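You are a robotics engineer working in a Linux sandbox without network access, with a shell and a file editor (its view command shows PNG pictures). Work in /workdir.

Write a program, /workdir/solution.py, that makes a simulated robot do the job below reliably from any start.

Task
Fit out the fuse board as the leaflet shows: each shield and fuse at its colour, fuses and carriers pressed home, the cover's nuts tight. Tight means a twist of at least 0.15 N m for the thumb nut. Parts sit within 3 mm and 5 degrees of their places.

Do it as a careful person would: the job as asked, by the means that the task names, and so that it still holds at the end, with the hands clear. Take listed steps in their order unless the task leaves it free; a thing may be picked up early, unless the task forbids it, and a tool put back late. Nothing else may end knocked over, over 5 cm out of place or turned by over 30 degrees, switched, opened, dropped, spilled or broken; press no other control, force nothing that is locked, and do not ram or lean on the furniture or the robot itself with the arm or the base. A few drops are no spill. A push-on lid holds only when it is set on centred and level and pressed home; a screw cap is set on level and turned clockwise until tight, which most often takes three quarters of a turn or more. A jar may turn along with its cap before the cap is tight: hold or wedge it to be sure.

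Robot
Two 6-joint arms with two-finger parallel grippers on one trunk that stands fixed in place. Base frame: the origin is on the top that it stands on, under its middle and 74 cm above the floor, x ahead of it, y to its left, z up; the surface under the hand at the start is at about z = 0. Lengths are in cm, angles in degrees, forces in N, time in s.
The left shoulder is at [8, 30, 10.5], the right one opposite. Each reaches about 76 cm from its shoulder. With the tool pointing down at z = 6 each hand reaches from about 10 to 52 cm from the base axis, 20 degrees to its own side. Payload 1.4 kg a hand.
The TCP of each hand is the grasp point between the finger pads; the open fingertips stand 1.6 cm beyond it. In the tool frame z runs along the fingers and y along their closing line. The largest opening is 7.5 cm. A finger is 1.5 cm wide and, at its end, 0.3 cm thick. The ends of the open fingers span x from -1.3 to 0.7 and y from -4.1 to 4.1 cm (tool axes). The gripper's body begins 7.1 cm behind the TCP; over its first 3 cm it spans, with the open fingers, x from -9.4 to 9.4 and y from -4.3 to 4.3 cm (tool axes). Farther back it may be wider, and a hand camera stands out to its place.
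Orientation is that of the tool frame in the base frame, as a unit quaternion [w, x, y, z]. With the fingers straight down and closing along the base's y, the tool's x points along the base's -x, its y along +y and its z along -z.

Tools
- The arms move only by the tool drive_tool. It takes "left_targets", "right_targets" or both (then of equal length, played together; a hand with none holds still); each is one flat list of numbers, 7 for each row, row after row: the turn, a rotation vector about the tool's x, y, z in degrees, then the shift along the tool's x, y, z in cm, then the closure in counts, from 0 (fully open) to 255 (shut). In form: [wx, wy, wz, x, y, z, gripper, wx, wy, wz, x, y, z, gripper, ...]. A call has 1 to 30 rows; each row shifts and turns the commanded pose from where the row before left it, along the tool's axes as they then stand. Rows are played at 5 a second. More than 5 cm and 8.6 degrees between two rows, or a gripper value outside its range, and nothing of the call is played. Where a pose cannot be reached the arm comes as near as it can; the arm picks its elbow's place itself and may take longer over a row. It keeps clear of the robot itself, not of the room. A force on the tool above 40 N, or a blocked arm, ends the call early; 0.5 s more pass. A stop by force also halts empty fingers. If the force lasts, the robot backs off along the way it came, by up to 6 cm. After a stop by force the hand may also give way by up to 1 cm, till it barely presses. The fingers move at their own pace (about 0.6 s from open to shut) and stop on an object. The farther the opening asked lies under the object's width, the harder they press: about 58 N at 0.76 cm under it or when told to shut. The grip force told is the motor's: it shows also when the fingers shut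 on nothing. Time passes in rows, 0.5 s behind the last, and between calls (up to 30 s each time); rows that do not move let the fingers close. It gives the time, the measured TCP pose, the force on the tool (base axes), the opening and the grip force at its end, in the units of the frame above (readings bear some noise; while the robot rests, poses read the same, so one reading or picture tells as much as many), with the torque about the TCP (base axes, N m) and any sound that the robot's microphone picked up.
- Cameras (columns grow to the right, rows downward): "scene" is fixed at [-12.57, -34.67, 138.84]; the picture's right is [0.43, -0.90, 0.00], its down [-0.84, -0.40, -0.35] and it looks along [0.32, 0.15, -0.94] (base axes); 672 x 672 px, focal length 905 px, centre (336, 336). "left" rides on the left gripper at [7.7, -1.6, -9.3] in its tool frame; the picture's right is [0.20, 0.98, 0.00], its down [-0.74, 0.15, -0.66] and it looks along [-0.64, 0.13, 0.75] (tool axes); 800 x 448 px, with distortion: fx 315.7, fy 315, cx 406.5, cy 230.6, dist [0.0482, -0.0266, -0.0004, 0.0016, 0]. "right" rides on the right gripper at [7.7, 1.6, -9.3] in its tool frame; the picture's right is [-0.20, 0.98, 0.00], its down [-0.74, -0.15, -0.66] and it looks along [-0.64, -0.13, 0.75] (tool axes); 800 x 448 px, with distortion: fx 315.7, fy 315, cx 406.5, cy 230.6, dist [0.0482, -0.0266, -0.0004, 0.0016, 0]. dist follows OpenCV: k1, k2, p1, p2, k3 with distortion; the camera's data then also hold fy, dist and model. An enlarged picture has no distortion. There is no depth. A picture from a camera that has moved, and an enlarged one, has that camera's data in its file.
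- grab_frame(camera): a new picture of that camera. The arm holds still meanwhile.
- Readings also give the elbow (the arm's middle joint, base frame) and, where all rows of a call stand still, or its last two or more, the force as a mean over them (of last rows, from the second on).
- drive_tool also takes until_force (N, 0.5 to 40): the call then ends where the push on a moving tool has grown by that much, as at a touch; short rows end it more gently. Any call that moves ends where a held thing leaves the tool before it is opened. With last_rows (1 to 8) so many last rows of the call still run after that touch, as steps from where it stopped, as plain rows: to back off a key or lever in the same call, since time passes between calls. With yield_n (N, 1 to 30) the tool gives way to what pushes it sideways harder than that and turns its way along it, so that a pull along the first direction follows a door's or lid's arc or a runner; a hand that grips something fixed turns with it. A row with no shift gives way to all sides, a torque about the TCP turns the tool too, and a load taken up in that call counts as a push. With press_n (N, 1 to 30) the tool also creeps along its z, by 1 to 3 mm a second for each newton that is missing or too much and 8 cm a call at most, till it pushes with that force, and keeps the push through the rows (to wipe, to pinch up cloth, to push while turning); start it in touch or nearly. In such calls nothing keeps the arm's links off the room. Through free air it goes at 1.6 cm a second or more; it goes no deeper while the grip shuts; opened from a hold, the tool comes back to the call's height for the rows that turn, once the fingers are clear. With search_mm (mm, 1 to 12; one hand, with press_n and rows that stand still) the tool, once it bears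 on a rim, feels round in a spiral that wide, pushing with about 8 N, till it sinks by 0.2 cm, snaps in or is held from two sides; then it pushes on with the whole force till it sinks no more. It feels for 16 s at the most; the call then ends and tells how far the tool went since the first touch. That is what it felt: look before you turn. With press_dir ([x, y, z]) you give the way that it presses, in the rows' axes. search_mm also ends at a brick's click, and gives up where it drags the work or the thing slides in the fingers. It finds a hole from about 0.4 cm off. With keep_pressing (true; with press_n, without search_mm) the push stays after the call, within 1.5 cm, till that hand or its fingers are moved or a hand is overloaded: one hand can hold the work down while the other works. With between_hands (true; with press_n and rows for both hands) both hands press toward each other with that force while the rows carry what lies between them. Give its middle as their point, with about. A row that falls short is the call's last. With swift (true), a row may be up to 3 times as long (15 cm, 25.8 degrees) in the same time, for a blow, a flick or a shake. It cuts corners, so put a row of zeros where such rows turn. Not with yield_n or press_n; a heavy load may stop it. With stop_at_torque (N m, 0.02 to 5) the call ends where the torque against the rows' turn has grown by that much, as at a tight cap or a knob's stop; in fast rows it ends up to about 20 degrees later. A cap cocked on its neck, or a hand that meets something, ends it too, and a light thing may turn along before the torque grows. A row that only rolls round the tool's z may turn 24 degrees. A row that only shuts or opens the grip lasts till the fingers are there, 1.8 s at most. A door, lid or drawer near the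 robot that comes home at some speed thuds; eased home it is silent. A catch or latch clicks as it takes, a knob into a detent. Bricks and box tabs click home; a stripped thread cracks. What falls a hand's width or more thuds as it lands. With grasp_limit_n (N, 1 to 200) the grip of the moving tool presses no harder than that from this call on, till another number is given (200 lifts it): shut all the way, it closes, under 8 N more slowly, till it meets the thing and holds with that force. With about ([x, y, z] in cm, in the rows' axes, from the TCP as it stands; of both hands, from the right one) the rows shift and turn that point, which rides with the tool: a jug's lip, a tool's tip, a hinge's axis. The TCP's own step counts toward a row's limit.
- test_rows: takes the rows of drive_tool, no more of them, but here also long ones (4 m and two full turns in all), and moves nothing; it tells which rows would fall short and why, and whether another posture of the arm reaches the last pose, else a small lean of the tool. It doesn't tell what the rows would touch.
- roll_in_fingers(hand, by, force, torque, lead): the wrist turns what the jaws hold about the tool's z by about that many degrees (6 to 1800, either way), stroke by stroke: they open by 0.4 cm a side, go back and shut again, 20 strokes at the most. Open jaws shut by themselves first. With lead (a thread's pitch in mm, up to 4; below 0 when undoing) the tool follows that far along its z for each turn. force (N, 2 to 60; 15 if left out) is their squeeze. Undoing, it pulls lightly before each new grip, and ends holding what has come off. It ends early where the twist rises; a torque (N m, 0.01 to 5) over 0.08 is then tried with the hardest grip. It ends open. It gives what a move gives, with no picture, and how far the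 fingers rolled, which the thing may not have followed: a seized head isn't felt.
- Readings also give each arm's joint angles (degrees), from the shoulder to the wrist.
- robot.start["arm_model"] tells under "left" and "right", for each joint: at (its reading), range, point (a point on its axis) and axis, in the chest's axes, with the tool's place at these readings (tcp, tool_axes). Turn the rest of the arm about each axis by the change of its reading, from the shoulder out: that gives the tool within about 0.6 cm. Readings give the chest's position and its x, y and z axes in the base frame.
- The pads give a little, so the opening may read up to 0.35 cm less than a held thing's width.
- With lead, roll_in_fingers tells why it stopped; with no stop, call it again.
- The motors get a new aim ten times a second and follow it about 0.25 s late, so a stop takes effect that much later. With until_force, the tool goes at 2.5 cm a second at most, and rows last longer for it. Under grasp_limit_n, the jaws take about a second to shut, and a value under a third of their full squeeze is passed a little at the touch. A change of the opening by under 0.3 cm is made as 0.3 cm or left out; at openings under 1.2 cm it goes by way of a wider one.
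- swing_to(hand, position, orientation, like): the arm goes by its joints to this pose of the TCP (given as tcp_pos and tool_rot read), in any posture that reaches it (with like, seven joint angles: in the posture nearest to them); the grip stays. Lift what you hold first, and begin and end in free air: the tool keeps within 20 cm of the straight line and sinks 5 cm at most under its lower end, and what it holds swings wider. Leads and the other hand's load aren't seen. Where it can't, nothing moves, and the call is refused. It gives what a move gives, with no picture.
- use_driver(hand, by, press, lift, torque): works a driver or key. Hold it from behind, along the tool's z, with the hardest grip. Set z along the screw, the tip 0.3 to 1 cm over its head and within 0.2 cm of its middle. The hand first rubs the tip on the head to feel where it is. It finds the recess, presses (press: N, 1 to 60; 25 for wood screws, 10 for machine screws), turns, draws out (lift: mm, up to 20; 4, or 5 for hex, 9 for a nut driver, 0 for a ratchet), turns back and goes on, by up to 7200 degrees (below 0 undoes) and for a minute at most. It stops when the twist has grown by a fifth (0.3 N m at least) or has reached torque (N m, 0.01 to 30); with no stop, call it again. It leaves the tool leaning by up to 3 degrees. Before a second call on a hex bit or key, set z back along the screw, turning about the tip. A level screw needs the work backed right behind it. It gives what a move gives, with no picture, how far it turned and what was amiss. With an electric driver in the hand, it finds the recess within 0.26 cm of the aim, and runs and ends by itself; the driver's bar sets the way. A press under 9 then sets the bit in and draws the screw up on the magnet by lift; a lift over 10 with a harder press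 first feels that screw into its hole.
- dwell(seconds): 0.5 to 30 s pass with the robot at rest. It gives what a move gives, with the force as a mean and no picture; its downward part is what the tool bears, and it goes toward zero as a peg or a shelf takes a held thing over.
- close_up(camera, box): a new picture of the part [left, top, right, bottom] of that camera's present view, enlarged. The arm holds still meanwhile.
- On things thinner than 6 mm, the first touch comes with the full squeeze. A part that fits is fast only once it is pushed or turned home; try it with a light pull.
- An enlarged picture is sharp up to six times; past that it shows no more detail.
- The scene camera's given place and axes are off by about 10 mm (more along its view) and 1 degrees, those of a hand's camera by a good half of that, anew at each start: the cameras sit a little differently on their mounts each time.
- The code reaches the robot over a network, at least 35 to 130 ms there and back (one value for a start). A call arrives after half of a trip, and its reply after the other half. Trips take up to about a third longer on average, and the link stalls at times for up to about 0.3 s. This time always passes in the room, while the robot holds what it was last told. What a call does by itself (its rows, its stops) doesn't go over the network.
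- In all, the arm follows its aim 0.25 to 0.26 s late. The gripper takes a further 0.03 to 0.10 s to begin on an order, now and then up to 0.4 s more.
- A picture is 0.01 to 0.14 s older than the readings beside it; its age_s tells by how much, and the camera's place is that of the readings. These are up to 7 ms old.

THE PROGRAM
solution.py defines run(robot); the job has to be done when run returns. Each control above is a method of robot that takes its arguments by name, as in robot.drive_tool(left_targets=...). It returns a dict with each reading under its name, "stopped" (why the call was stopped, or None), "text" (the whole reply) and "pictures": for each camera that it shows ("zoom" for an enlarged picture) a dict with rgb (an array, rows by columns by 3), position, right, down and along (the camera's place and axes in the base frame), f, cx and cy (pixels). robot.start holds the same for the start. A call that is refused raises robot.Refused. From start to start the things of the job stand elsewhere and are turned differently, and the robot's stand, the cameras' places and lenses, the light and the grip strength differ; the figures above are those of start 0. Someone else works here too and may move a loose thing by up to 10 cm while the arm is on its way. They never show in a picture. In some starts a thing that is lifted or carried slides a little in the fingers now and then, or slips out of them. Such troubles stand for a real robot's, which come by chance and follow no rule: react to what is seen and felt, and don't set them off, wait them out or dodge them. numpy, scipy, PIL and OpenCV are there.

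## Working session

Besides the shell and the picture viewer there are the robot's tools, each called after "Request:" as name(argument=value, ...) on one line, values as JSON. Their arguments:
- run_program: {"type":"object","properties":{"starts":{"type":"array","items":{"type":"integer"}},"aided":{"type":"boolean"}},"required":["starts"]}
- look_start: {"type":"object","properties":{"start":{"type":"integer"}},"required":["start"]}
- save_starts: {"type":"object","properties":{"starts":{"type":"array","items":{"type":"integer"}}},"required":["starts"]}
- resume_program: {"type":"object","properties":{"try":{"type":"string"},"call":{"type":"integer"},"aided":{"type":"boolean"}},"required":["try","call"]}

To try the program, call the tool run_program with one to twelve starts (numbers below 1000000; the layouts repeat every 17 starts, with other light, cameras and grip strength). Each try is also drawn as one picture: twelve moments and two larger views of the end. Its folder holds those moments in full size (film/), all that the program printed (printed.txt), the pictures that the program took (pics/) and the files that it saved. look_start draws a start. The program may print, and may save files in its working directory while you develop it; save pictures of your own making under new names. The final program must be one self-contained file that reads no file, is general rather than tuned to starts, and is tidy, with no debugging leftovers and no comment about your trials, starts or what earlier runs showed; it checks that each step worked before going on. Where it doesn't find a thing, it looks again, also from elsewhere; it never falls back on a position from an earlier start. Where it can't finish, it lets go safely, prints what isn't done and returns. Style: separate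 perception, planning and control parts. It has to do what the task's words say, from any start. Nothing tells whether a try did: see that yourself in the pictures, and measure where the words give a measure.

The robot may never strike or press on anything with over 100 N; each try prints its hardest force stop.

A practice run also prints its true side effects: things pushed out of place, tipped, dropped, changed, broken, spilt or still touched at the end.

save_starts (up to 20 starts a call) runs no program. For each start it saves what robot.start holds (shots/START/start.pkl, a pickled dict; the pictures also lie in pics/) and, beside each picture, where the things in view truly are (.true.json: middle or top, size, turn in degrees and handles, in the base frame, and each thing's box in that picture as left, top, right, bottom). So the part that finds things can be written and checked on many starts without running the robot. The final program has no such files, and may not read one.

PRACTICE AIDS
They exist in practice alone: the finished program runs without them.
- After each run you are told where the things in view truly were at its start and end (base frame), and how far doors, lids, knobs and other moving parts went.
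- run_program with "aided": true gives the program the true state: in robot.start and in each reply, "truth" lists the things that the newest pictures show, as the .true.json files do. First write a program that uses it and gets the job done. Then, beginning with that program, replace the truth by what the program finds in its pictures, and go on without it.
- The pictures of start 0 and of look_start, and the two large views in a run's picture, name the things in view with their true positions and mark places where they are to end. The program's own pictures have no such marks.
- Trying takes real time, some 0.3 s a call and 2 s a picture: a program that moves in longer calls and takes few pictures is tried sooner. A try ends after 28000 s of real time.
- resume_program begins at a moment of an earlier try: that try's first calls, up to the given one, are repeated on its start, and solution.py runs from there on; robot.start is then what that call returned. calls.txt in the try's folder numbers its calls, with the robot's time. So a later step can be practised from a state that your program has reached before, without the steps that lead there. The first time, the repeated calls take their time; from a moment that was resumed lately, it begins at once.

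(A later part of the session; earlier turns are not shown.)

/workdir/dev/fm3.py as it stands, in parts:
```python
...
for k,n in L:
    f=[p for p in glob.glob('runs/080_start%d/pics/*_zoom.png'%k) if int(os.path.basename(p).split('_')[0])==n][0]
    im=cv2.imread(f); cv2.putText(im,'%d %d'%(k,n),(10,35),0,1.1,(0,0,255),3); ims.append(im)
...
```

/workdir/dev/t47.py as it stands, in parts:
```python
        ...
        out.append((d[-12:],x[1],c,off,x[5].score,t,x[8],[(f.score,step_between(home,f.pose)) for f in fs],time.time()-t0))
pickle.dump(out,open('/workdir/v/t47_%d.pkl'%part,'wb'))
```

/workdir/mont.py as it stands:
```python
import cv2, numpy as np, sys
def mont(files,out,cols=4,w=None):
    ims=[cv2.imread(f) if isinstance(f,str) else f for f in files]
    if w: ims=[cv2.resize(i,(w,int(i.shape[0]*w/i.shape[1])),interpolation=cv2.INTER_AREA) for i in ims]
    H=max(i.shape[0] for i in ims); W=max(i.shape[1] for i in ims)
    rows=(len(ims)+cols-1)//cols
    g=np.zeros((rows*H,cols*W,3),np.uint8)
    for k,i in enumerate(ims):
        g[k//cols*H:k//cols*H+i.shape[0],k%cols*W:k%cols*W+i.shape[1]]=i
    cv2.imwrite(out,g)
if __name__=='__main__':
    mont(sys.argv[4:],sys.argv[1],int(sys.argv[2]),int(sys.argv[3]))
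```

```bash
cd /workdir && ls runs/081_start185/pics | grep png | sed 's/_zoom.png//' | sort -n | awk '$1>930 && $1<1800' | tr '\n' ' '; echo; python3 - <<'E'
L=[l.split() for l in open('runs/081_start185/calls.txt')]
import itertools
out=[]
for k,g in itertools.groupby(L,key=lambda l:l[3]):
    g=list(g)
    if int(g[0][0])>890 and int(g[0][0])<1105: out.append('%s%s@%s%s'%(k[0],g[0][0],int(float(g[0][1])),'x%d'%len(g) if len(g)>1 else ''))
print(' '.join(out))
E
cat dev/e_full.py; cat dev/harness.py; cat dev/e_res.py
```

```text
939 940 941 948 949 950 951 952 953 954 955 956 962 963 964 965 966 967 968 969 970 976 977 978 979 980 981 982 983 984 989 990 991 992 995 996 997 998 1001 1002 1003 1004 1007 1008 1009 1010 1013 1014 1015 1016 1019 1020 1021 1022 1025 1026 1027 1028 1032 1033 1034 1035 1038 1039 1040 1041 1052 1053 1083 1084 1089 1091 1099 1104 1105 1125 1126 1129 1137 1142 1143 1144 1148 1149 1150 1161 1162 1163 1167 1168 1169 1205 1206 1207 1212 1213 1214 1215 1218 1226 1229 1230 1231 1235 1236 1237 1261 1262 1263 1268 1269 1271 1279 1284 1285 1286 1290 1291 1292 1315 1316 1317 1320 1321 1322 1325 1326 1327 1330 1331 1332 1338 1339 1341 1344 1345 1346 1347 1353 1354 1357 1365 1369 1370 1371 1373 1374 1375 1388 1389 1390 1392 1393 1394 1437 1438 1439 1442 1443 1444 1448 1449 1450 1453 1454 1455 1460 1461 1462 1465 1466 1467 1470 1471 1472 1475 1476 1477 1480 1481 1482 1483 1487 1488 1489 1497 1498 1502 1503 1504 1513 1514 1515 1516 1522 1523 1524 1525 1526 1527 1528 1529 1530 1534 1535 1539 1540 1542 1563 1586 1587 1593 1594 1597 1612 1626 1627 1629 1635 1642 1643 1644 1648 1649 1650 1667 1668 1669 1673 1674 1675 1718 1719 1720 1723 1724 1725 1728 1729 1730 1733 1734 1735 1740 1741 1742 1745 1746 1747 1750 1751 1752 1755 1756 1757 1760 1761 1762 1763 1768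 1769 1770 1773 1774 1775 1780 1781 1782 1783 1784 1785 1786 1787 1788 1794 1795 1796 1797 1798 1799 
d891@976x2 g893@981 c894@981x9 s903@986 d904@989 s905@990 d906@994 g907@994 c908@994x9 s917@998 d918@1001 s919@1001 d920@1004 g921@1004 c922@1004x9 s931@1009 d932@1012 s933@1013 d934@1014 c935@1014x4 s939@1017 d940@1019 c941@1019x4 s945@1023 d946@1025 c947@1025x4 s951@1028 d952@1029 c953@1030x4 s957@1032 d958@1033 c959@1034x4 s963@1040 d964@1044 c965@1044x4 s969@1048 d970@1051 c971@1051x4 s975@1055 d976@1059 c977@1059x4 s981@1065 d982@1070 c983@1070x4 s987@1074 d988@1077 t989@1078x5 s994@1081 d995@1084x2 c997@1085x2 t999@1086 d1000@1088x7 s1007@1095 d1008@1099 t1009@1102x10 s1019@1105 d1020@1109x2 c1022@1110x2 t1024@1112 d1025@1113x2 c1027@1114 d1028@1116 c1029@1116 d1030@1117x7 c1037@1124 s1038@1126 d1039@1127x3 c1042@1133x2 d1044@1135x9 s1053@1146 d1054@1147x3 t1057@1153 s1058@1154 d1059@1155x4 c1063@1164x2 t1065@1165 d1066@1167 c1067@1167 d1068@1168x6 c1074@1174 s1075@1175 d1076@1178x3 c1079@1181x3 d1082@1182x3 c1085@1184x3 d1088@1185x10 c1098@1194x3 d1101@1195x3 c1104@1197x3
from harness import *
_fill=Job.fill
def fill(self,seat):
    log('==',seat.name,'t %.0f'%S['last'].get('clock',0)); _fill(self,seat); checkpoint(self,seat.name.replace(' ',''))
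Job.fill=fill
_survey=Job.survey
def survey(self):
    _survey(self); log('   known',[(t.kind.name,t.place.round(1).tolist(),round(t.score,2)) for t in self.world.things]); checkpoint(self,'survey')
Job.survey=survey
def run(robot):
    t0=time.time(); sol.run(Spy(robot)); log('real %.0f'%(time.time()-t0))
    L=open('log.txt').read().split('\n'); import builtins
    builtins.print(len([l for l in L if 'Trying again' in l]),'setbacks;',[l for l in L if '!!' in l][-1])
import sol, os, pickle, time, sys
from sol import *
np.set_printoptions(precision=2,suppress=True,linewidth=220)
S=dict(n=0,calls=0,truth=None,robot=None,last=None,pics=True)
LOG=open('log.txt','a')
def log(*a): print('[%d]'%S['calls'],*a,file=LOG,flush=True)
class Spy:
    def __init__(s,r): s.r=r; s.start=r.start; s.Refused=r.Refused
    def __getattr__(s,n):
        f=getattr(s.r,n)
        def g(**k):
            o=f(**k); S['calls']+=1; S['last']=o
            if o.get('truth') is not None: S['truth']=o['truth']
            if o.get('sound') or o.get('stopped'): log('   ..',n,'sound:',o.get('sound'),'stopped:',o.get('stopped'),o.get('left_ft_force'),o.get('right_ft_force'))
            elif any(w in o['text'] for w in('click','thud','crack','sound')): log('   ..',n,[l for l in o['text'].split('\n') if any(w in l for w in('click','thud','crack','sound'))])
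            return o
        return g
FITS=[]
_fit=sol.fit
def fit_(views,shape,*a,**k):
    f=_fit(views,shape,*a,**k); FITS.append((views,shape,f,k.get('blocks',a[3] if len(a)>3 else ()),[v.pose for v in views])); return f
sol.fit=fit_
def snap(tag,view,items=()):
    if not S['pics']: return
    os.makedirs('dbg',exist_ok=True); im=np.ascontiguousarray(view.raw[...,::-1])
    for shape,pose,blocks in items:
        for u in view.pixels(carry(pose,view.contour(shape,pose,blocks).points)): cv2.circle(im,tuple(u.round().astype(int).tolist()),1,(255,0,255),-1)
    cv2.putText(im,'%d %s'%(S['calls'],tag),(5,22),0,.7,(0,255,255),2); S['n']+=1
    cv2.imwrite('dbg/%04d_%02d_%s.jpg'%(S['calls'],S['n']%100,tag.split()[0]),im,[1,85])
def wrap_scout(name):
    f=getattr(Scout,name)
    def g(self,arm,*a,**k):
        FITS.clear()
        try: return f(self,arm,*a,**k)
        finally:
            if name=='thing': FITS[:]=[x for x in FITS if x[1] in a[0].kind.looks+[a[0].kind.toppled_shape]]
            if FITS:
                views,shape,b,blocks,poses=max([x for x in FITS if name=='board' or x[1] is not BOARD.shape] or FITS,key=lambda x:x[2].score)
                for v,p in zip(views,poses):
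                    keep=v.pose; v.pose=p; snap('%s %.2f'%(name,b.score),v,[(shape,b.pose,blocks)]); v.pose=keep
                extra=''
                with open('fits.pkl','ab') as fh: pickle.dump((name,S['calls'],arm.side,next((k.name for k in LOOSE+[BOARD] if k.shape is shape),None),[(cv2.imencode('.png',v.raw)[1],v.focal,v.centre+.5,p,v.blocks) for v,p in zip(views,poses)],b,blocks,arm.tool,arm.opening),fh)
                if name=='board': extra='off %s'%step_between(self.world.board,views[0].pose@inverse(poses[0])@b.pose)+' B %s'%self.world.calibration.state[36:]
                if name=='thing': extra='%s -> %s %.0f %.0f %.2f'%(a[0].kind.name,a[0].place,slope(a[0].pose),bearing(a[0].pose[:3,0]),a[0].score)
                if name=='held': extra='grip %s w %.2f'%(np.r_[inverse(arm.hold)[:3,3],turn_of(DOWN.T@inverse(arm.hold)[:3,:3])],arm.opening)
                log('  ',name,arm.side[0],'%.2f'%b.score,b.pose[:3,3],'slope %.1f'%slope(b.pose),'yaw %.1f'%bearing(b.pose[:3,0]),extra)
    setattr(Scout,name,g)
for n in('board','thing','held','seated'): wrap_scout(n)
def true(name,near=None):
    tt=[t for t in S['truth'] or [] if t['name']==name]
    if near is not None and tt: tt=[min(tt,key=lambda t:norm(np.array(t['centre'])-near))]
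    return [(t['centre'],t.get('yaw',t.get('turn')),t.get('tilt'),t.get('foot_top_z')) for t in tt]
NAME=lambda k:{'shield':k.colour+' fuse shield','fuse':k.colour+' cartridge fuse','carrier':'fuse carrier','cover':'fuse cover','nut':'thumb nut','rest':'fuse rest'}[k.family]
def checkpoint(job,tag):
    keep=job.robot
    for o in (job,job.scout,*job.arms): o.robot=None
    pickle.dump((job,S['calls'],keep.start,[LOOSE.index(t.kind) for t in job.world.things]),open('cp_%s.pkl'%tag,'wb'))
    for o in (job,job.scout,*job.arms): o.robot=keep
    log('checkpoint',tag)
def restore(path,robot):
    job,S['calls'],start,kinds=pickle.load(open(path,'rb')); r=Spy(robot); r.start=start
    for o in (job,job.scout,*job.arms): o.robot=r
    for t,k in zip(job.world.things,kinds): t.kind=LOOSE[k]
    for a in job.arms: a.__dict__.setdefault('askew',False); a.__dict__.setdefault('usual_lag',{way: np.array([0.2, 0.45, 0.5, 0.45, 0.25, 0.35]) for way in (-1, 1)})
    job.world.misses=[]; job.search=None; job.begun=[]; job.asides=itertools.cycle((0,-14,7,-7)); job.world.__dict__.setdefault('upset',set()); job.world.upset={k for k in LOOSE if k.name in {u.name for u in job.world.upset}}
    return job

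sol.ATTEMPTS=12
sol.print=lambda *a: log('!!',*a)
_obs=World.observe
def obs(self,view,*a,**k):
    before={t:(t.place.copy(),t.score) for t in self.things}; t0=time.time(); _obs(self,view,*a,**k)
    ch=['%s %s %.2f'%(t.kind.name,t.place.round(1).tolist(),t.score) for t in self.loose() if t not in before or norm(before[t][0]-t.place)>1 or abs(before[t][1]-t.score)>.3]
    snap('observe',view,[(t.kind.shape,t.pose,()) for t in self.known()]); log('   observe %.1fs'%(time.time()-t0),'; '.join(ch))
World.observe=obs
_choose=Planner.choose
def choose(self,*a):
    t,m=_choose(self,*a); log('   choose',t.kind.name,t.place,m.arm.side,'cost %.1f'%m.cost,'open %.1f'%m.opening,'skew',m.grip.skew,'lean %.0f'%(180-slope(t.pose@m.grip.pose)),'direct' if m.goal is not None else 'relay'); return t,m
Planner.choose=choose

_vi=View.__init__
def vi(self,rgb,*a,**k): _vi(self,rgb,*a,**k); self.raw=rgb
View.__init__=vi

def wrap_arm(name):
    f=getattr(Arm,name)
    def g(self,*a,**k):
        o=f(self,*a,**k); log('   %s'%name,'' if o is None else '%.2f'%o,'z %.2f'%self.tool[2,3],'F',self.force,'w',self.opening); return o
    setattr(Arm,name,g)
for n in('lower','press','shut'): wrap_arm(n)
_follow=Arm.follow
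def follow(self,path,pace=3.5,*a,**k):
    a0,j0=self.aim+self.push,self.joints
    _follow(self,path,pace,*a,**k)
    with open('lag.pkl','ab') as fh: pickle.dump((S['calls'],self.side,a0,j0,self.aim,self.joints,self.heading,self.held.kind.name if self.held else None,[sys._getframe(i).f_code.co_name for i in range(1,6)],step_between(self.kin.pose(path[-1]),self.tool)),fh)
Arm.follow=follow
_seated=Scout.seated
def seated(self,arm,thing,home):
    o=_seated(self,arm,thing,home); log('>> seated',thing.kind.name,o,true(NAME(thing.kind),carry(self.world.board,home[:3,3]))); return o
Scout.seated=seated
_tighten=Job.tighten
def tighten(self,arm,*a):
    t0=arm.twist; TW.clear(); o=_tighten(self,arm,*a); log('   tighten',t0,'->',TW,o); return o
Job.tighten=tighten

TW=[]
_glide=Arm.glide
def glide(self,*a,**k):
    try: return _glide(self,*a,**k)
    finally: TW.append(self.twist if self.closure==255 else '|'); del TW[:-80]
Arm.glide=glide
_screw=Job.screw_down
def screw(self,arm,place):
    TW.clear()
    try: return _screw(self,arm,place)
    finally: pass
Job.screw_down=screw
_tg=Job.tighten
def tg(self,arm,*a):
    log('   strokes',[t for t in TW if t!='|']); return _tg(self,arm,*a)
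Job.tighten=tg
_route=Planner.route
def route(self,arm,goal):
    try: return _route(self,arm,goal)
    except Setback:
        keep=arm.robot
        for a in self.arms: a.robot=None
        pickle.dump((self,arm.side,goal),open('route_%d.pkl'%S['calls'],'wb'))
        for a in self.arms: a.robot=keep
        raise
Planner.route=route
from e_full import *
import e_full
import json
def resume(robot):
    todo=json.load(open('/workdir/dev/res.json'))
    for path,count,*late in todo:
        job,calls,start,kinds=pickle.load(open(path,'rb'))
        if late and norm(np.array(start['pictures']['scene']['position'])-robot.start['pictures']['scene']['position'] if 'scene' in robot.start['pictures'] else 0)<1e-3 and abs(robot.start['clock']-late[1])<1.5: break
        if not late and all(norm(np.array(robot.start[a.side+'_joint angles'])[JOINTS]-a.joints)<0.5 for a in job.arms): break
    else: raise Exception('no checkpoint')
    job=restore(path,robot)
    todo=[s for s in seats() if s.name not in job.world.filled][:count]
    if late:
        S['calls']=late[0]
        for a in job.arms: a.read(robot.start); a.aim=a.joints; a.push=np.zeros(6); a.closure=255*(1-a.opening/7.5); a.get_in_step()
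    return job,todo
def run(robot):
    if robot.start['clock']<1: return e_full.run(robot)
    job,todo=resume(robot)
    if os.path.exists('/workdir/dev/hook.py'): exec(open('/workdir/dev/hook.py').read())
    try:
        for seat in todo: job.fill(seat)
    except Setback as e: log('!! Stopped',e)
    job.stand_clear()
    L=open('log.txt').read().split('\n'); import builtins
    builtins.print([l[:90] for l in L if '!!' in l][-8:])
```

```bash
cd /workdir && cat > dev/pm.py <<'E'
import sys,glob,os
sys.path.insert(0,'/workdir')
from mont import mont
import cv2
d=sys.argv[1]; out=sys.argv[2]; cols=int(sys.argv[3]); w=int(sys.argv[4])
P={int(os.path.basename(p).split('_')[0]):p for p in glob.glob('/workdir/runs/%s/pics/*.png'%d)}
ims=[]
for n in map(int,sys.argv[5:]):
    im=cv2.imread(P[n]); im=cv2.resize(im,(800,448)) if im.shape[1]!=800 else im
    cv2.putText(im,'%d'%n,(10,40),0,1.4,(0,0,255),3); ims.append(im)
mont(ims,'/workdir/v/'+out,cols,w)
E
python3 dev/pm.py 081_start185 a.png 5 384 1207 1215 1237 1263 1269 1271 1279 1284 1285 1286 1290 1291 1292 1315 1316 1317 1321 1322 1326 1327 1331 1332 1338 1339 1341 1347 1354 1365 1371 1375
```

```text
(no output)
```

View /workdir/v/a.png

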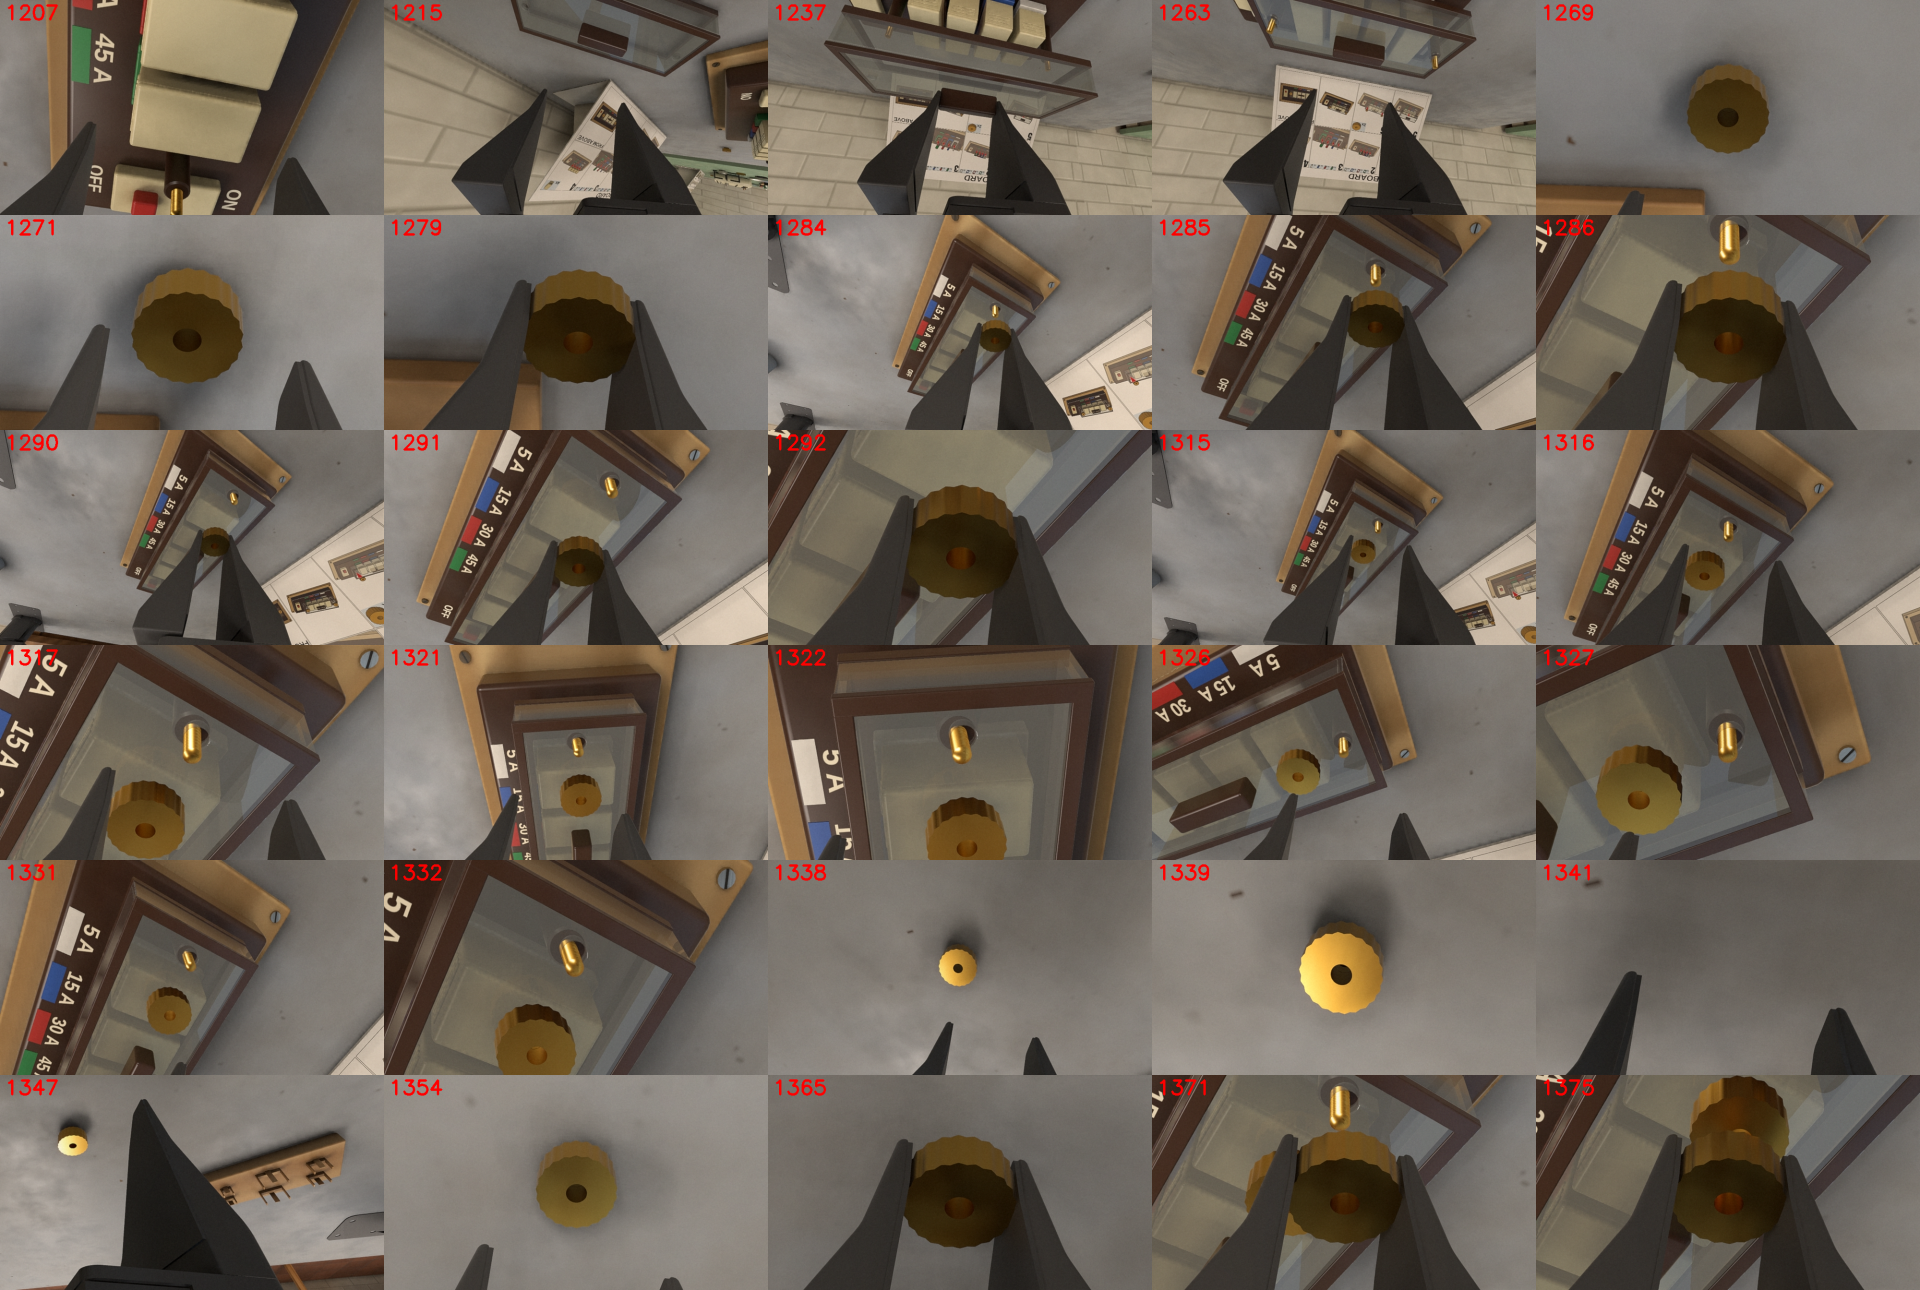

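```bash
cd /workdir && python3 dev/pm.py 081_start185 a.png 5 384 1374 1389 1390 1393 1394 1438 1439 1444 1455 1462 1482 1489 1497 1498 1504 1513 1516 1534 1535 1539 1540 1542 1563 1586 1587 1593 1594 1597 1612 1626 1627 1629 1635 1643 1649 1668 1674 1719 1735 1775
```

```text
(no output)
```

View /workdir/v/a.png

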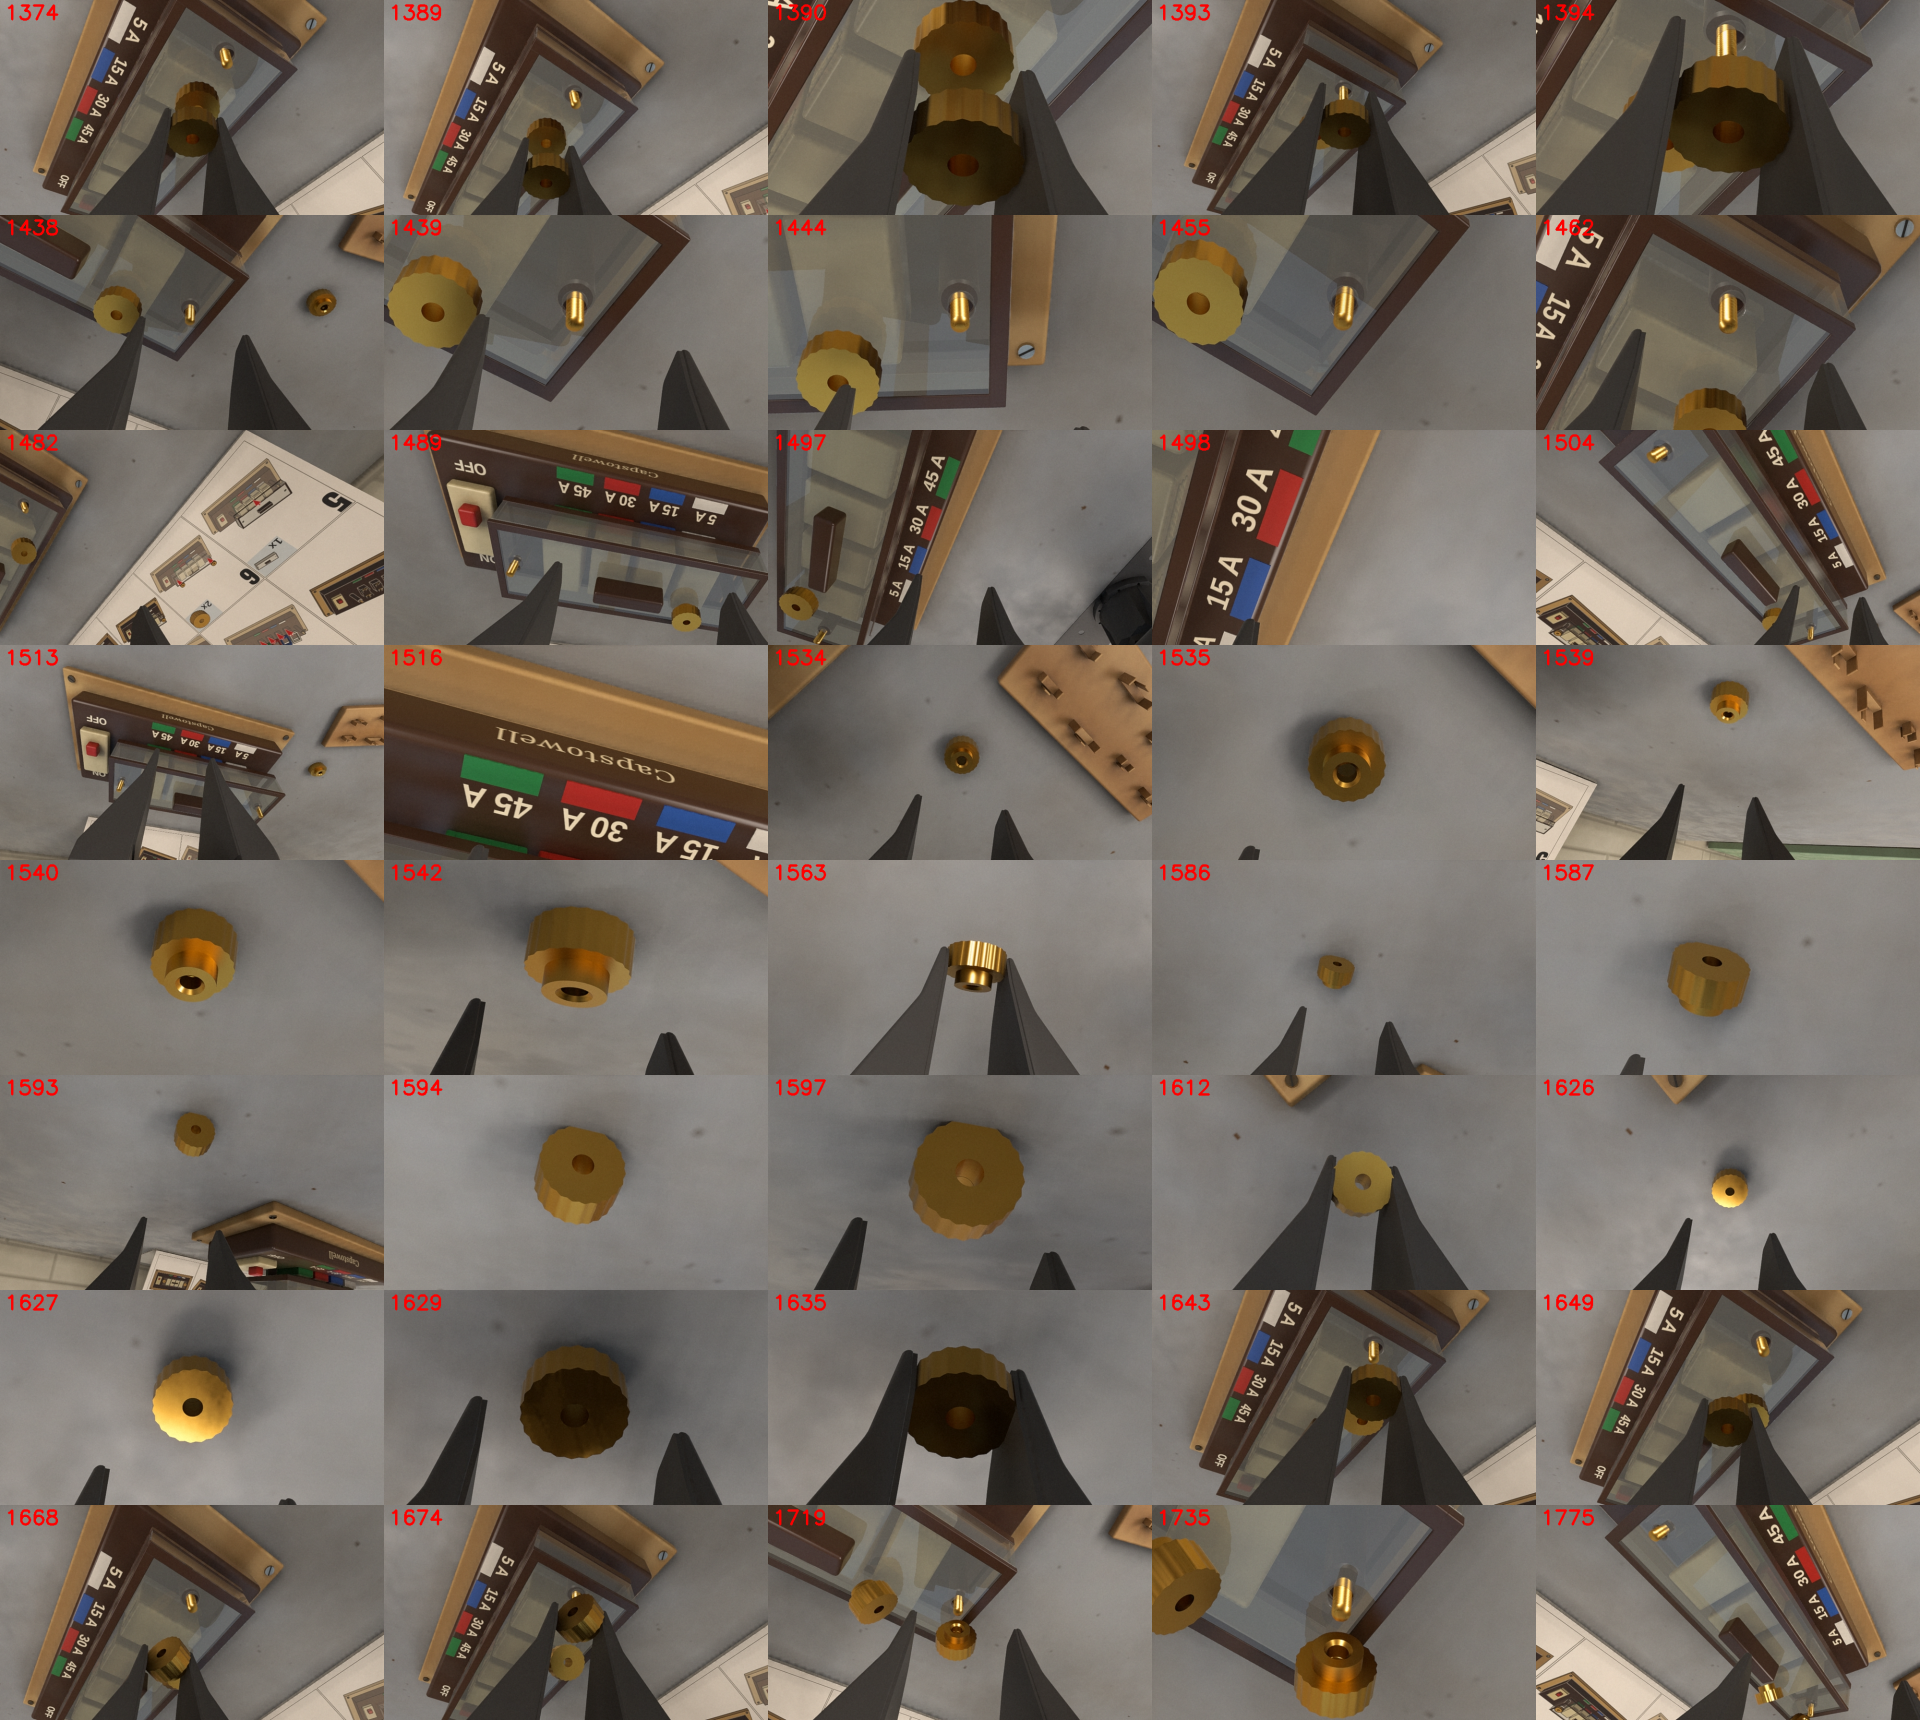

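```bash
cd /workdir && cat src/22_things.py | sed -n 1,242p
```

```text
COLOURS = ("white", "blue", "red", "green")
TINTS = {"white": (1, 1, 1), "blue": (-0.5, -0.3, 0.8), "red": (0.8, -0.45, -0.4), "green": (-0.6, 0.7, -0.3),
         "cream": (0.6, 0.55, -0.3), "brass": (0.5, 0.1, -0.85), "wood": (0.5, 0.0, -0.85), "dark": (-1, -1, -1)}

# The board's frame: the origin on the table under the middle of the slots, x from white to green.
SLOT_PITCH = 3.4
BOARD_TOP = 4.2
PEDESTAL_TOP = 5.9
STUD_X = 8.3
PILLAR_TOP = 8.63
STUD_TOP = 10.14
CLIP_FLOOR = 6.12
CARRIER_LEVEL = 6.8
COVER_LEVEL = 8.3
NUT_LEVEL = 9.82
THREAD = 0.48    # how far a nut is screwed down from where its thread takes

SHIELD_HALF = np.array([1.45, 2.65, 0.5])
CARRIER_HALF = np.array([1.36, 2.3, 1.59])
COVER_HALF = np.array([9.6, 3.47, 2.6])
COVER_PLATE = 0.85
NUT_HALF = np.array([1.05, 1.05, 0.7])
REST_HALF = np.array([7.5, 2.8, 1.15])
CRADLES = [(x, 0, 0.75) for x in (-5.4, -1.8, 1.8, 5.4)]
CRADLE_FLOOR = 1.265
FUSE_SIZES = {"white": (0.3175, 1.15), "blue": (0.52, 1.3), "red": (0.635, 1.45), "green": (0.835, 1.75)}
# The turns by which a thing that was dropped may topple, and those by which it may lean on something.
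FALLS = {"shield": [Y * 90, X * 90], "carrier": [Y * 90, X * 90], "nut": [Y * 90, Y * 180]}
LEANS = {"shield": [Y * 45, X * 25], "carrier": [Y * 30, X * 30]}


def slot_x(slot):
    return (slot - 1.5) * SLOT_PITCH


def mouth(kind):
    """How far above its seat a fuse lies on its clips before it is pressed in."""
    return 0.35 + 0.6 * kind.half[0]


def board_shape():
    shape = Shape()
    for slot, step in enumerate([(1, 1, 1), (-0.1, 0.35, 0.93), (1, 0, 0), (-0.2, 0.95, 0.2)]):
        x = slot_x(slot)
        shape.patch((x - 1.3, -5.52), (x + 1.3, -4.71), BOARD_TOP + 0.02, (12, 4), step)
        shape.box((x - 1, -1.9, BOARD_TOP - 1), (x + 1, 1.9, PEDESTAL_TOP), (5, 8, 0), ANY, 0.2, False, weight=0.3)
    shape.box((-12.11, -7.5, 0.1), (16.93, 7.5, 1.14), (40, 24, 2), (0.3, -0.2, -0.9), 0.15)
    shape.box((-10.18, -5.76, 1.14), (14.96, 5.76, BOARD_TOP), (40, 20, 4), (-1, -0.9, -0.6), 0.46)
    shape.box((10.9, -3, BOARD_TOP), (13.9, 3, 5.11), (8, 16, 2), (1, 1, 0.8), 0.12)
    shape.box((11.8, -1.79, 5.11), (12.97, -0.44, 6.14), (4, 4, 2), (0, -1, -0.8), 0.15)
    for x in (-STUD_X, STUD_X):
        shape.rod((x, 0, BOARD_TOP), (x, 0, PILLAR_TOP), 0.56, 10, ANY)
        shape.rim((x, 0, PILLAR_TOP), Z, 0.56, 16, ANY, 0.05)
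        shape.rod((x, 0, PILLAR_TOP), (x, 0, STUD_TOP - 0.1), 0.25, 6, ANY)
    return shape


def shield_shape(colour):
    shape, step = Shape(), TINTS[colour]
    (width, length, height), inner_width, inner_length, radius = SHIELD_HALF, 1.07, 1.97, 0.08
    shape.box(-SHIELD_HALF, SHIELD_HALF, (12, 20, 4), step, radius, solid=False)
    for sign in (-1, 1):
        xs, ys = sorted((sign * inner_width, sign * width)), sorted((sign * inner_length, sign * length))
        shape.solids.append(Solid.box((xs[0], -length, -height), (xs[1], length, height)))
        shape.solids.append(Solid.box((-width, ys[0], -height), (width, ys[1], height)))
        x, y = sign * (inner_width + radius), sign * (inner_length + radius)
        for up in (-1, 1):
            z = up * (height - radius)
            shape.edge((x, -inner_length, z), (x, inner_length, z), Z * up, -X * sign, 14, step, radius)
            shape.edge((-inner_width, y, z), (inner_width, y, z), Z * up, -Y * sign, 8, step, radius)
    return shape


def fuse_shape(colour):
    shape, step = Shape(), TINTS[colour]
    radius, length = FUSE_SIZES[colour]
    body = length - 0.5
    shape.rod(-Y * body, Y * body, radius - 0.02, 14, step)
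    for way in (-Y, Y):
        shape.rod(way * body, way * length, radius, 3, ANY, 0.5)
        shape.rim(way * length, way, radius, 24, ANY, 0.05, weight=0.5)
        shape.band(way * body, way, radius, 28, step)
    return shape


def carrier_shape():
    shape = Shape()
    shape.box(-CARRIER_HALF, CARRIER_HALF, (12, 20, 14), TINTS["cream"], 0.08)
    return shape


def cover_shape():
    """The cover is clear; its dark frames, its handle and its holes show."""
    shape, step = Shape(), (-0.3, -0.68, -0.68)
    length, width, height = COVER_HALF
    shape.box((-length, -width, 0.71), (length, width, COVER_PLATE), (30, 12, 0), step, 0.03, False, False)
    shape.patch((-9.02, -2.89), (9.02, 2.89), COVER_PLATE, (30, 10), step, -1)
    shape.box((-2.465, -0.565, COVER_PLATE), (2.465, 0.565, height), (14, 4, 4), step, 0.15)
    for sign in (-1, 1):
        for x, y, z, side in ((length, width, 0.71, -Z), (9.5, 3.35, -1.96, Z), (9.5, 3.35, -height, -Z)):
            shape.edge((-x, sign * y, z), (x, sign * y, z), Y * sign, side, 24, step, style=PAINT)
            shape.edge((sign * x, -y, z), (sign * x, y, z), X * sign, side, 10, step, style=PAINT)
        shape.rim(np.array([sign * STUD_X, 0, 0.8]), Z, 0.34, 12, TINTS["dark"], style=PAINT, weight=0.5)
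    return shape


def nut_shape(glaring=False):
    shape, step = Shape(), TINTS["brass"]
    knurls, top, underside = 1.16, Z * NUT_HALF[2], -Z * 0.25
    shape.rod(underside, top, knurls, 6, step, 0.5)
    shape.rim(underside, -Z, knurls, 36, step, 0.02, weight=0.5)
    shape.rim(top, Z, knurls, 36, TINTS["white"] if glaring else step, 0.02, weight=0.5)
    shape.rim(top, Z, knurls, 36, TINTS["white"] if glaring else ANY, style=PAINT, weight=0.5)
    shape.rim(top, Z, 0.3, 24, ANY, style=PAINT)
    return shape


def toppled_nut_shape():
    """A nut with its hub, which doesn't show while it stands."""
    shape, foot = nut_shape(), -Z * NUT_HALF[2]
    shape.rod(foot, -Z * 0.25, 0.71, 3, ANY, 0.5)
    shape.rim(foot, -Z, 0.71, 24, ANY, style=PAINT)
    shape.rim(foot, -Z, 0.3, 24, ANY, style=PAINT)
    return shape


def rest_shape():
    shape = Shape()
    length, width, height = REST_HALF
    shape.box(-REST_HALF, (length, width, 1.0 - height), (30, 12, 2), TINTS["wood"], 0.15)
    return shape


def cradle(radius, length):
    """The side plates and end tabs between which a fuse lies in the rest, in the fuse's frame."""
    parts = [((-radius - 0.17, length - 0.5, -radius), (radius + 0.17, length - 0.05, 0.22)),
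             ((-0.25, length - 0.05, -radius), (0.25, length + 0.45, 0.05))]
    return [Solid.box(*part).at(upright((0, 0, 0), yaw)) for part in parts for yaw in (0, 180)]


def leaflet_shape():
    """The leaflet stands like a tent; its printed face looks along -y."""
    shape = Shape()
    half, foot, top = 21.0, 9.65, np.array([0, 3.6, 26.5])
    low, rise = np.array([0, -foot, 0]), unit(top + Y * foot)
    facing = np.cross(X, rise)
    shape.edge(low - X * half, low + X * half, facing, -rise, 60, (1, 1, 0.7), style=PAINT)
    for side in (-X, X):
        shape.edge(low + side * half, low + side * half + rise * 16, facing, side, 20, (1, 1, 0.7), style=PAINT)
    shape.solids.append(Solid([corner + side * half for corner in (low, top, Y * foot) for side in (-X, X)]))
    return shape


class Kind:
    """One sort of thing: its shape, its colour, and how high its middle is when it lies on the table."""

    def __init__(self, family, colour, shape, half, count=1):
        self.family, self.colour, self.shape, self.half, self.count = family, colour, shape, np.array(half), count
        self.looks = [shape] + ([nut_shape(glaring=True)] if family == "nut" else [])
        self.toppled_shape = toppled_nut_shape() if family == "nut" else shape
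        self.falls, self.leans = FALLS.get(family, []), LEANS.get(family, [])
        self.name = "%s %s" % (colour, family) if family in ("shield", "fuse") else family
        self.height = 0.0 if family in ("board", "leaflet") else self.half[2]
        self.depth_doubt = 0.7 if family in ("fuse", "nut") else 0    # the height of small things can't be told so well
        self.flat = 10 if self.depth_doubt else math.degrees(0.38 / self.half.max())    # passes for level
        self.solids = shape.solids if family in ("board", "leaflet", "shield") else [Solid.box(-self.half, self.half)]
        self.hull = Solid.box(-self.half - 0.2, self.half + 0.2)
        if family == "cover":
            self.solids = [Solid.box(-self.half, (*self.half[:2], COVER_PLATE))] + shape.solids

    def rise(self, rotation):
        """How far the middle is above the lowest point when the thing is turned so."""
        return self.half @ np.abs(rotation[2, :3])


BOARD = Kind("board", "brown", board_shape(), (14.5, 7.5, 5))
LEAFLET = Kind("leaflet", "white", leaflet_shape(), (21, 9.65, 13))
REST = Kind("rest", "wood", rest_shape(), REST_HALF)
SHIELDS = [Kind("shield", colour, shield_shape(colour), SHIELD_HALF) for colour in COLOURS]
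FUSES = [Kind("fuse", colour, fuse_shape(colour), np.array(FUSE_SIZES[colour])[[0, 1, 0]]) for colour in COLOURS]
CARRIER = Kind("carrier", "cream", carrier_shape(), CARRIER_HALF, 4)
COVER = Kind("cover", "dark", cover_shape(), COVER_HALF)
NUT = Kind("nut", "brass", nut_shape(), NUT_HALF, 2)
LOOSE = [REST, COVER, CARRIER, *SHIELDS, NUT, *FUSES]


# A finger in the tool frame, from its tip back: z, x of its front edge, x of its back edge, thickness.
FINGER = np.array([(1.62, 0.71, -0.65, 0.3), (-1.19, 0.7, -2.85, 0.77), (-4.5, 0.76, -5.4, 2.13),
                   (-7.1, 0.76, -7.4, 2.13)])
FINGERTIP = FINGER[0, 0]
WIDEST = 7.5


@lru_cache(64)
def finger_shape(opening):
    shape, step = Shape(), TINTS["dark"]
    for sign in (-1, 1):
        def at(x, thickness, z):
            return np.array([x, sign * (opening / 2 + thickness), z])

        inward = -Y * sign
        shape.edge(at(0.71, 0, 1.4), at(0.65, 0, -1), inward, X, 12, step)
        shape.edge(at(0.45, 0, 1.6), at(-0.8, 0, 1.43), inward, Z, 8, step)
        shape.edge(at(-0.8, 0, 1.38), at(-5.03, 0.17, -4), inward, unit((-1, 0, 0.6)), 30, step)
        shape.edge(at(0.7, 0.32, 1.4), at(0.72, 0.77, -1.19), unit((0, sign, 0.2)), X, 16, step)
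        shape.edge(at(0.72, 0.77, -1.19), at(0.76, 2.13, -4.5), unit((0, sign, 0.4)), X, 16, step)
    return shape


@lru_cache(64)
def hand_solids(opening):
    """The fingers and the gripper's body in the tool frame, for what they hide from a camera."""
    solids = [Solid.box((-9.4, -4.3, -22), (1.0, 4.3, -7.1))]
    for sign, pair in itertools.product((-1, 1), zip(FINGER, FINGER[1:])):
        solids.append(Solid([(x, sign * (opening / 2 + out), z) for z, front, back, thickness in pair
                             for x in (front, back) for out in (0, thickness)]))
    return solids


@lru_cache(64)
def finger_points(opening):
    """Points on the fingers' surface, close together near the tips."""
    points = []
    for z in (FINGERTIP, 1.2, 0.7, 0.1, -0.5, -1.2, -2, -3, -4, -5, -6):
        front, back, thickness = (np.interp(-z, -FINGER[:, 0], FINGER[:, k]) for k in (1, 2, 3))
        points += [(x, sign * (opening / 2 + out), z) for x in np.linspace(back, front, 3 + int((front - back) / 0.9))
                   for out in (0, thickness) for sign in (-1, 1)]
    return np.array(points)


def grid(*ranges):
    return np.array(list(itertools.product(*ranges)), float)


def body_points(camera):
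    """Points on the gripper's body and on the camera that rides at the given place."""
    body = grid(np.linspace(-9.4, 0.8, 7), np.linspace(-4.3, 4.3, 6), (-7.1, -10))
    wrist = grid((-8.4, -4.4, -0.4), (-4, 0, 4), (-14, -18, -22, -26))
    lens = grid((-1.7, 0, 1.7), (-1.7, 0, 1.7), (-2, 0, 2)) + camera
    return np.vstack([body, wrist, lens, np.linspace((0, 0, -12), camera, 6)])
```

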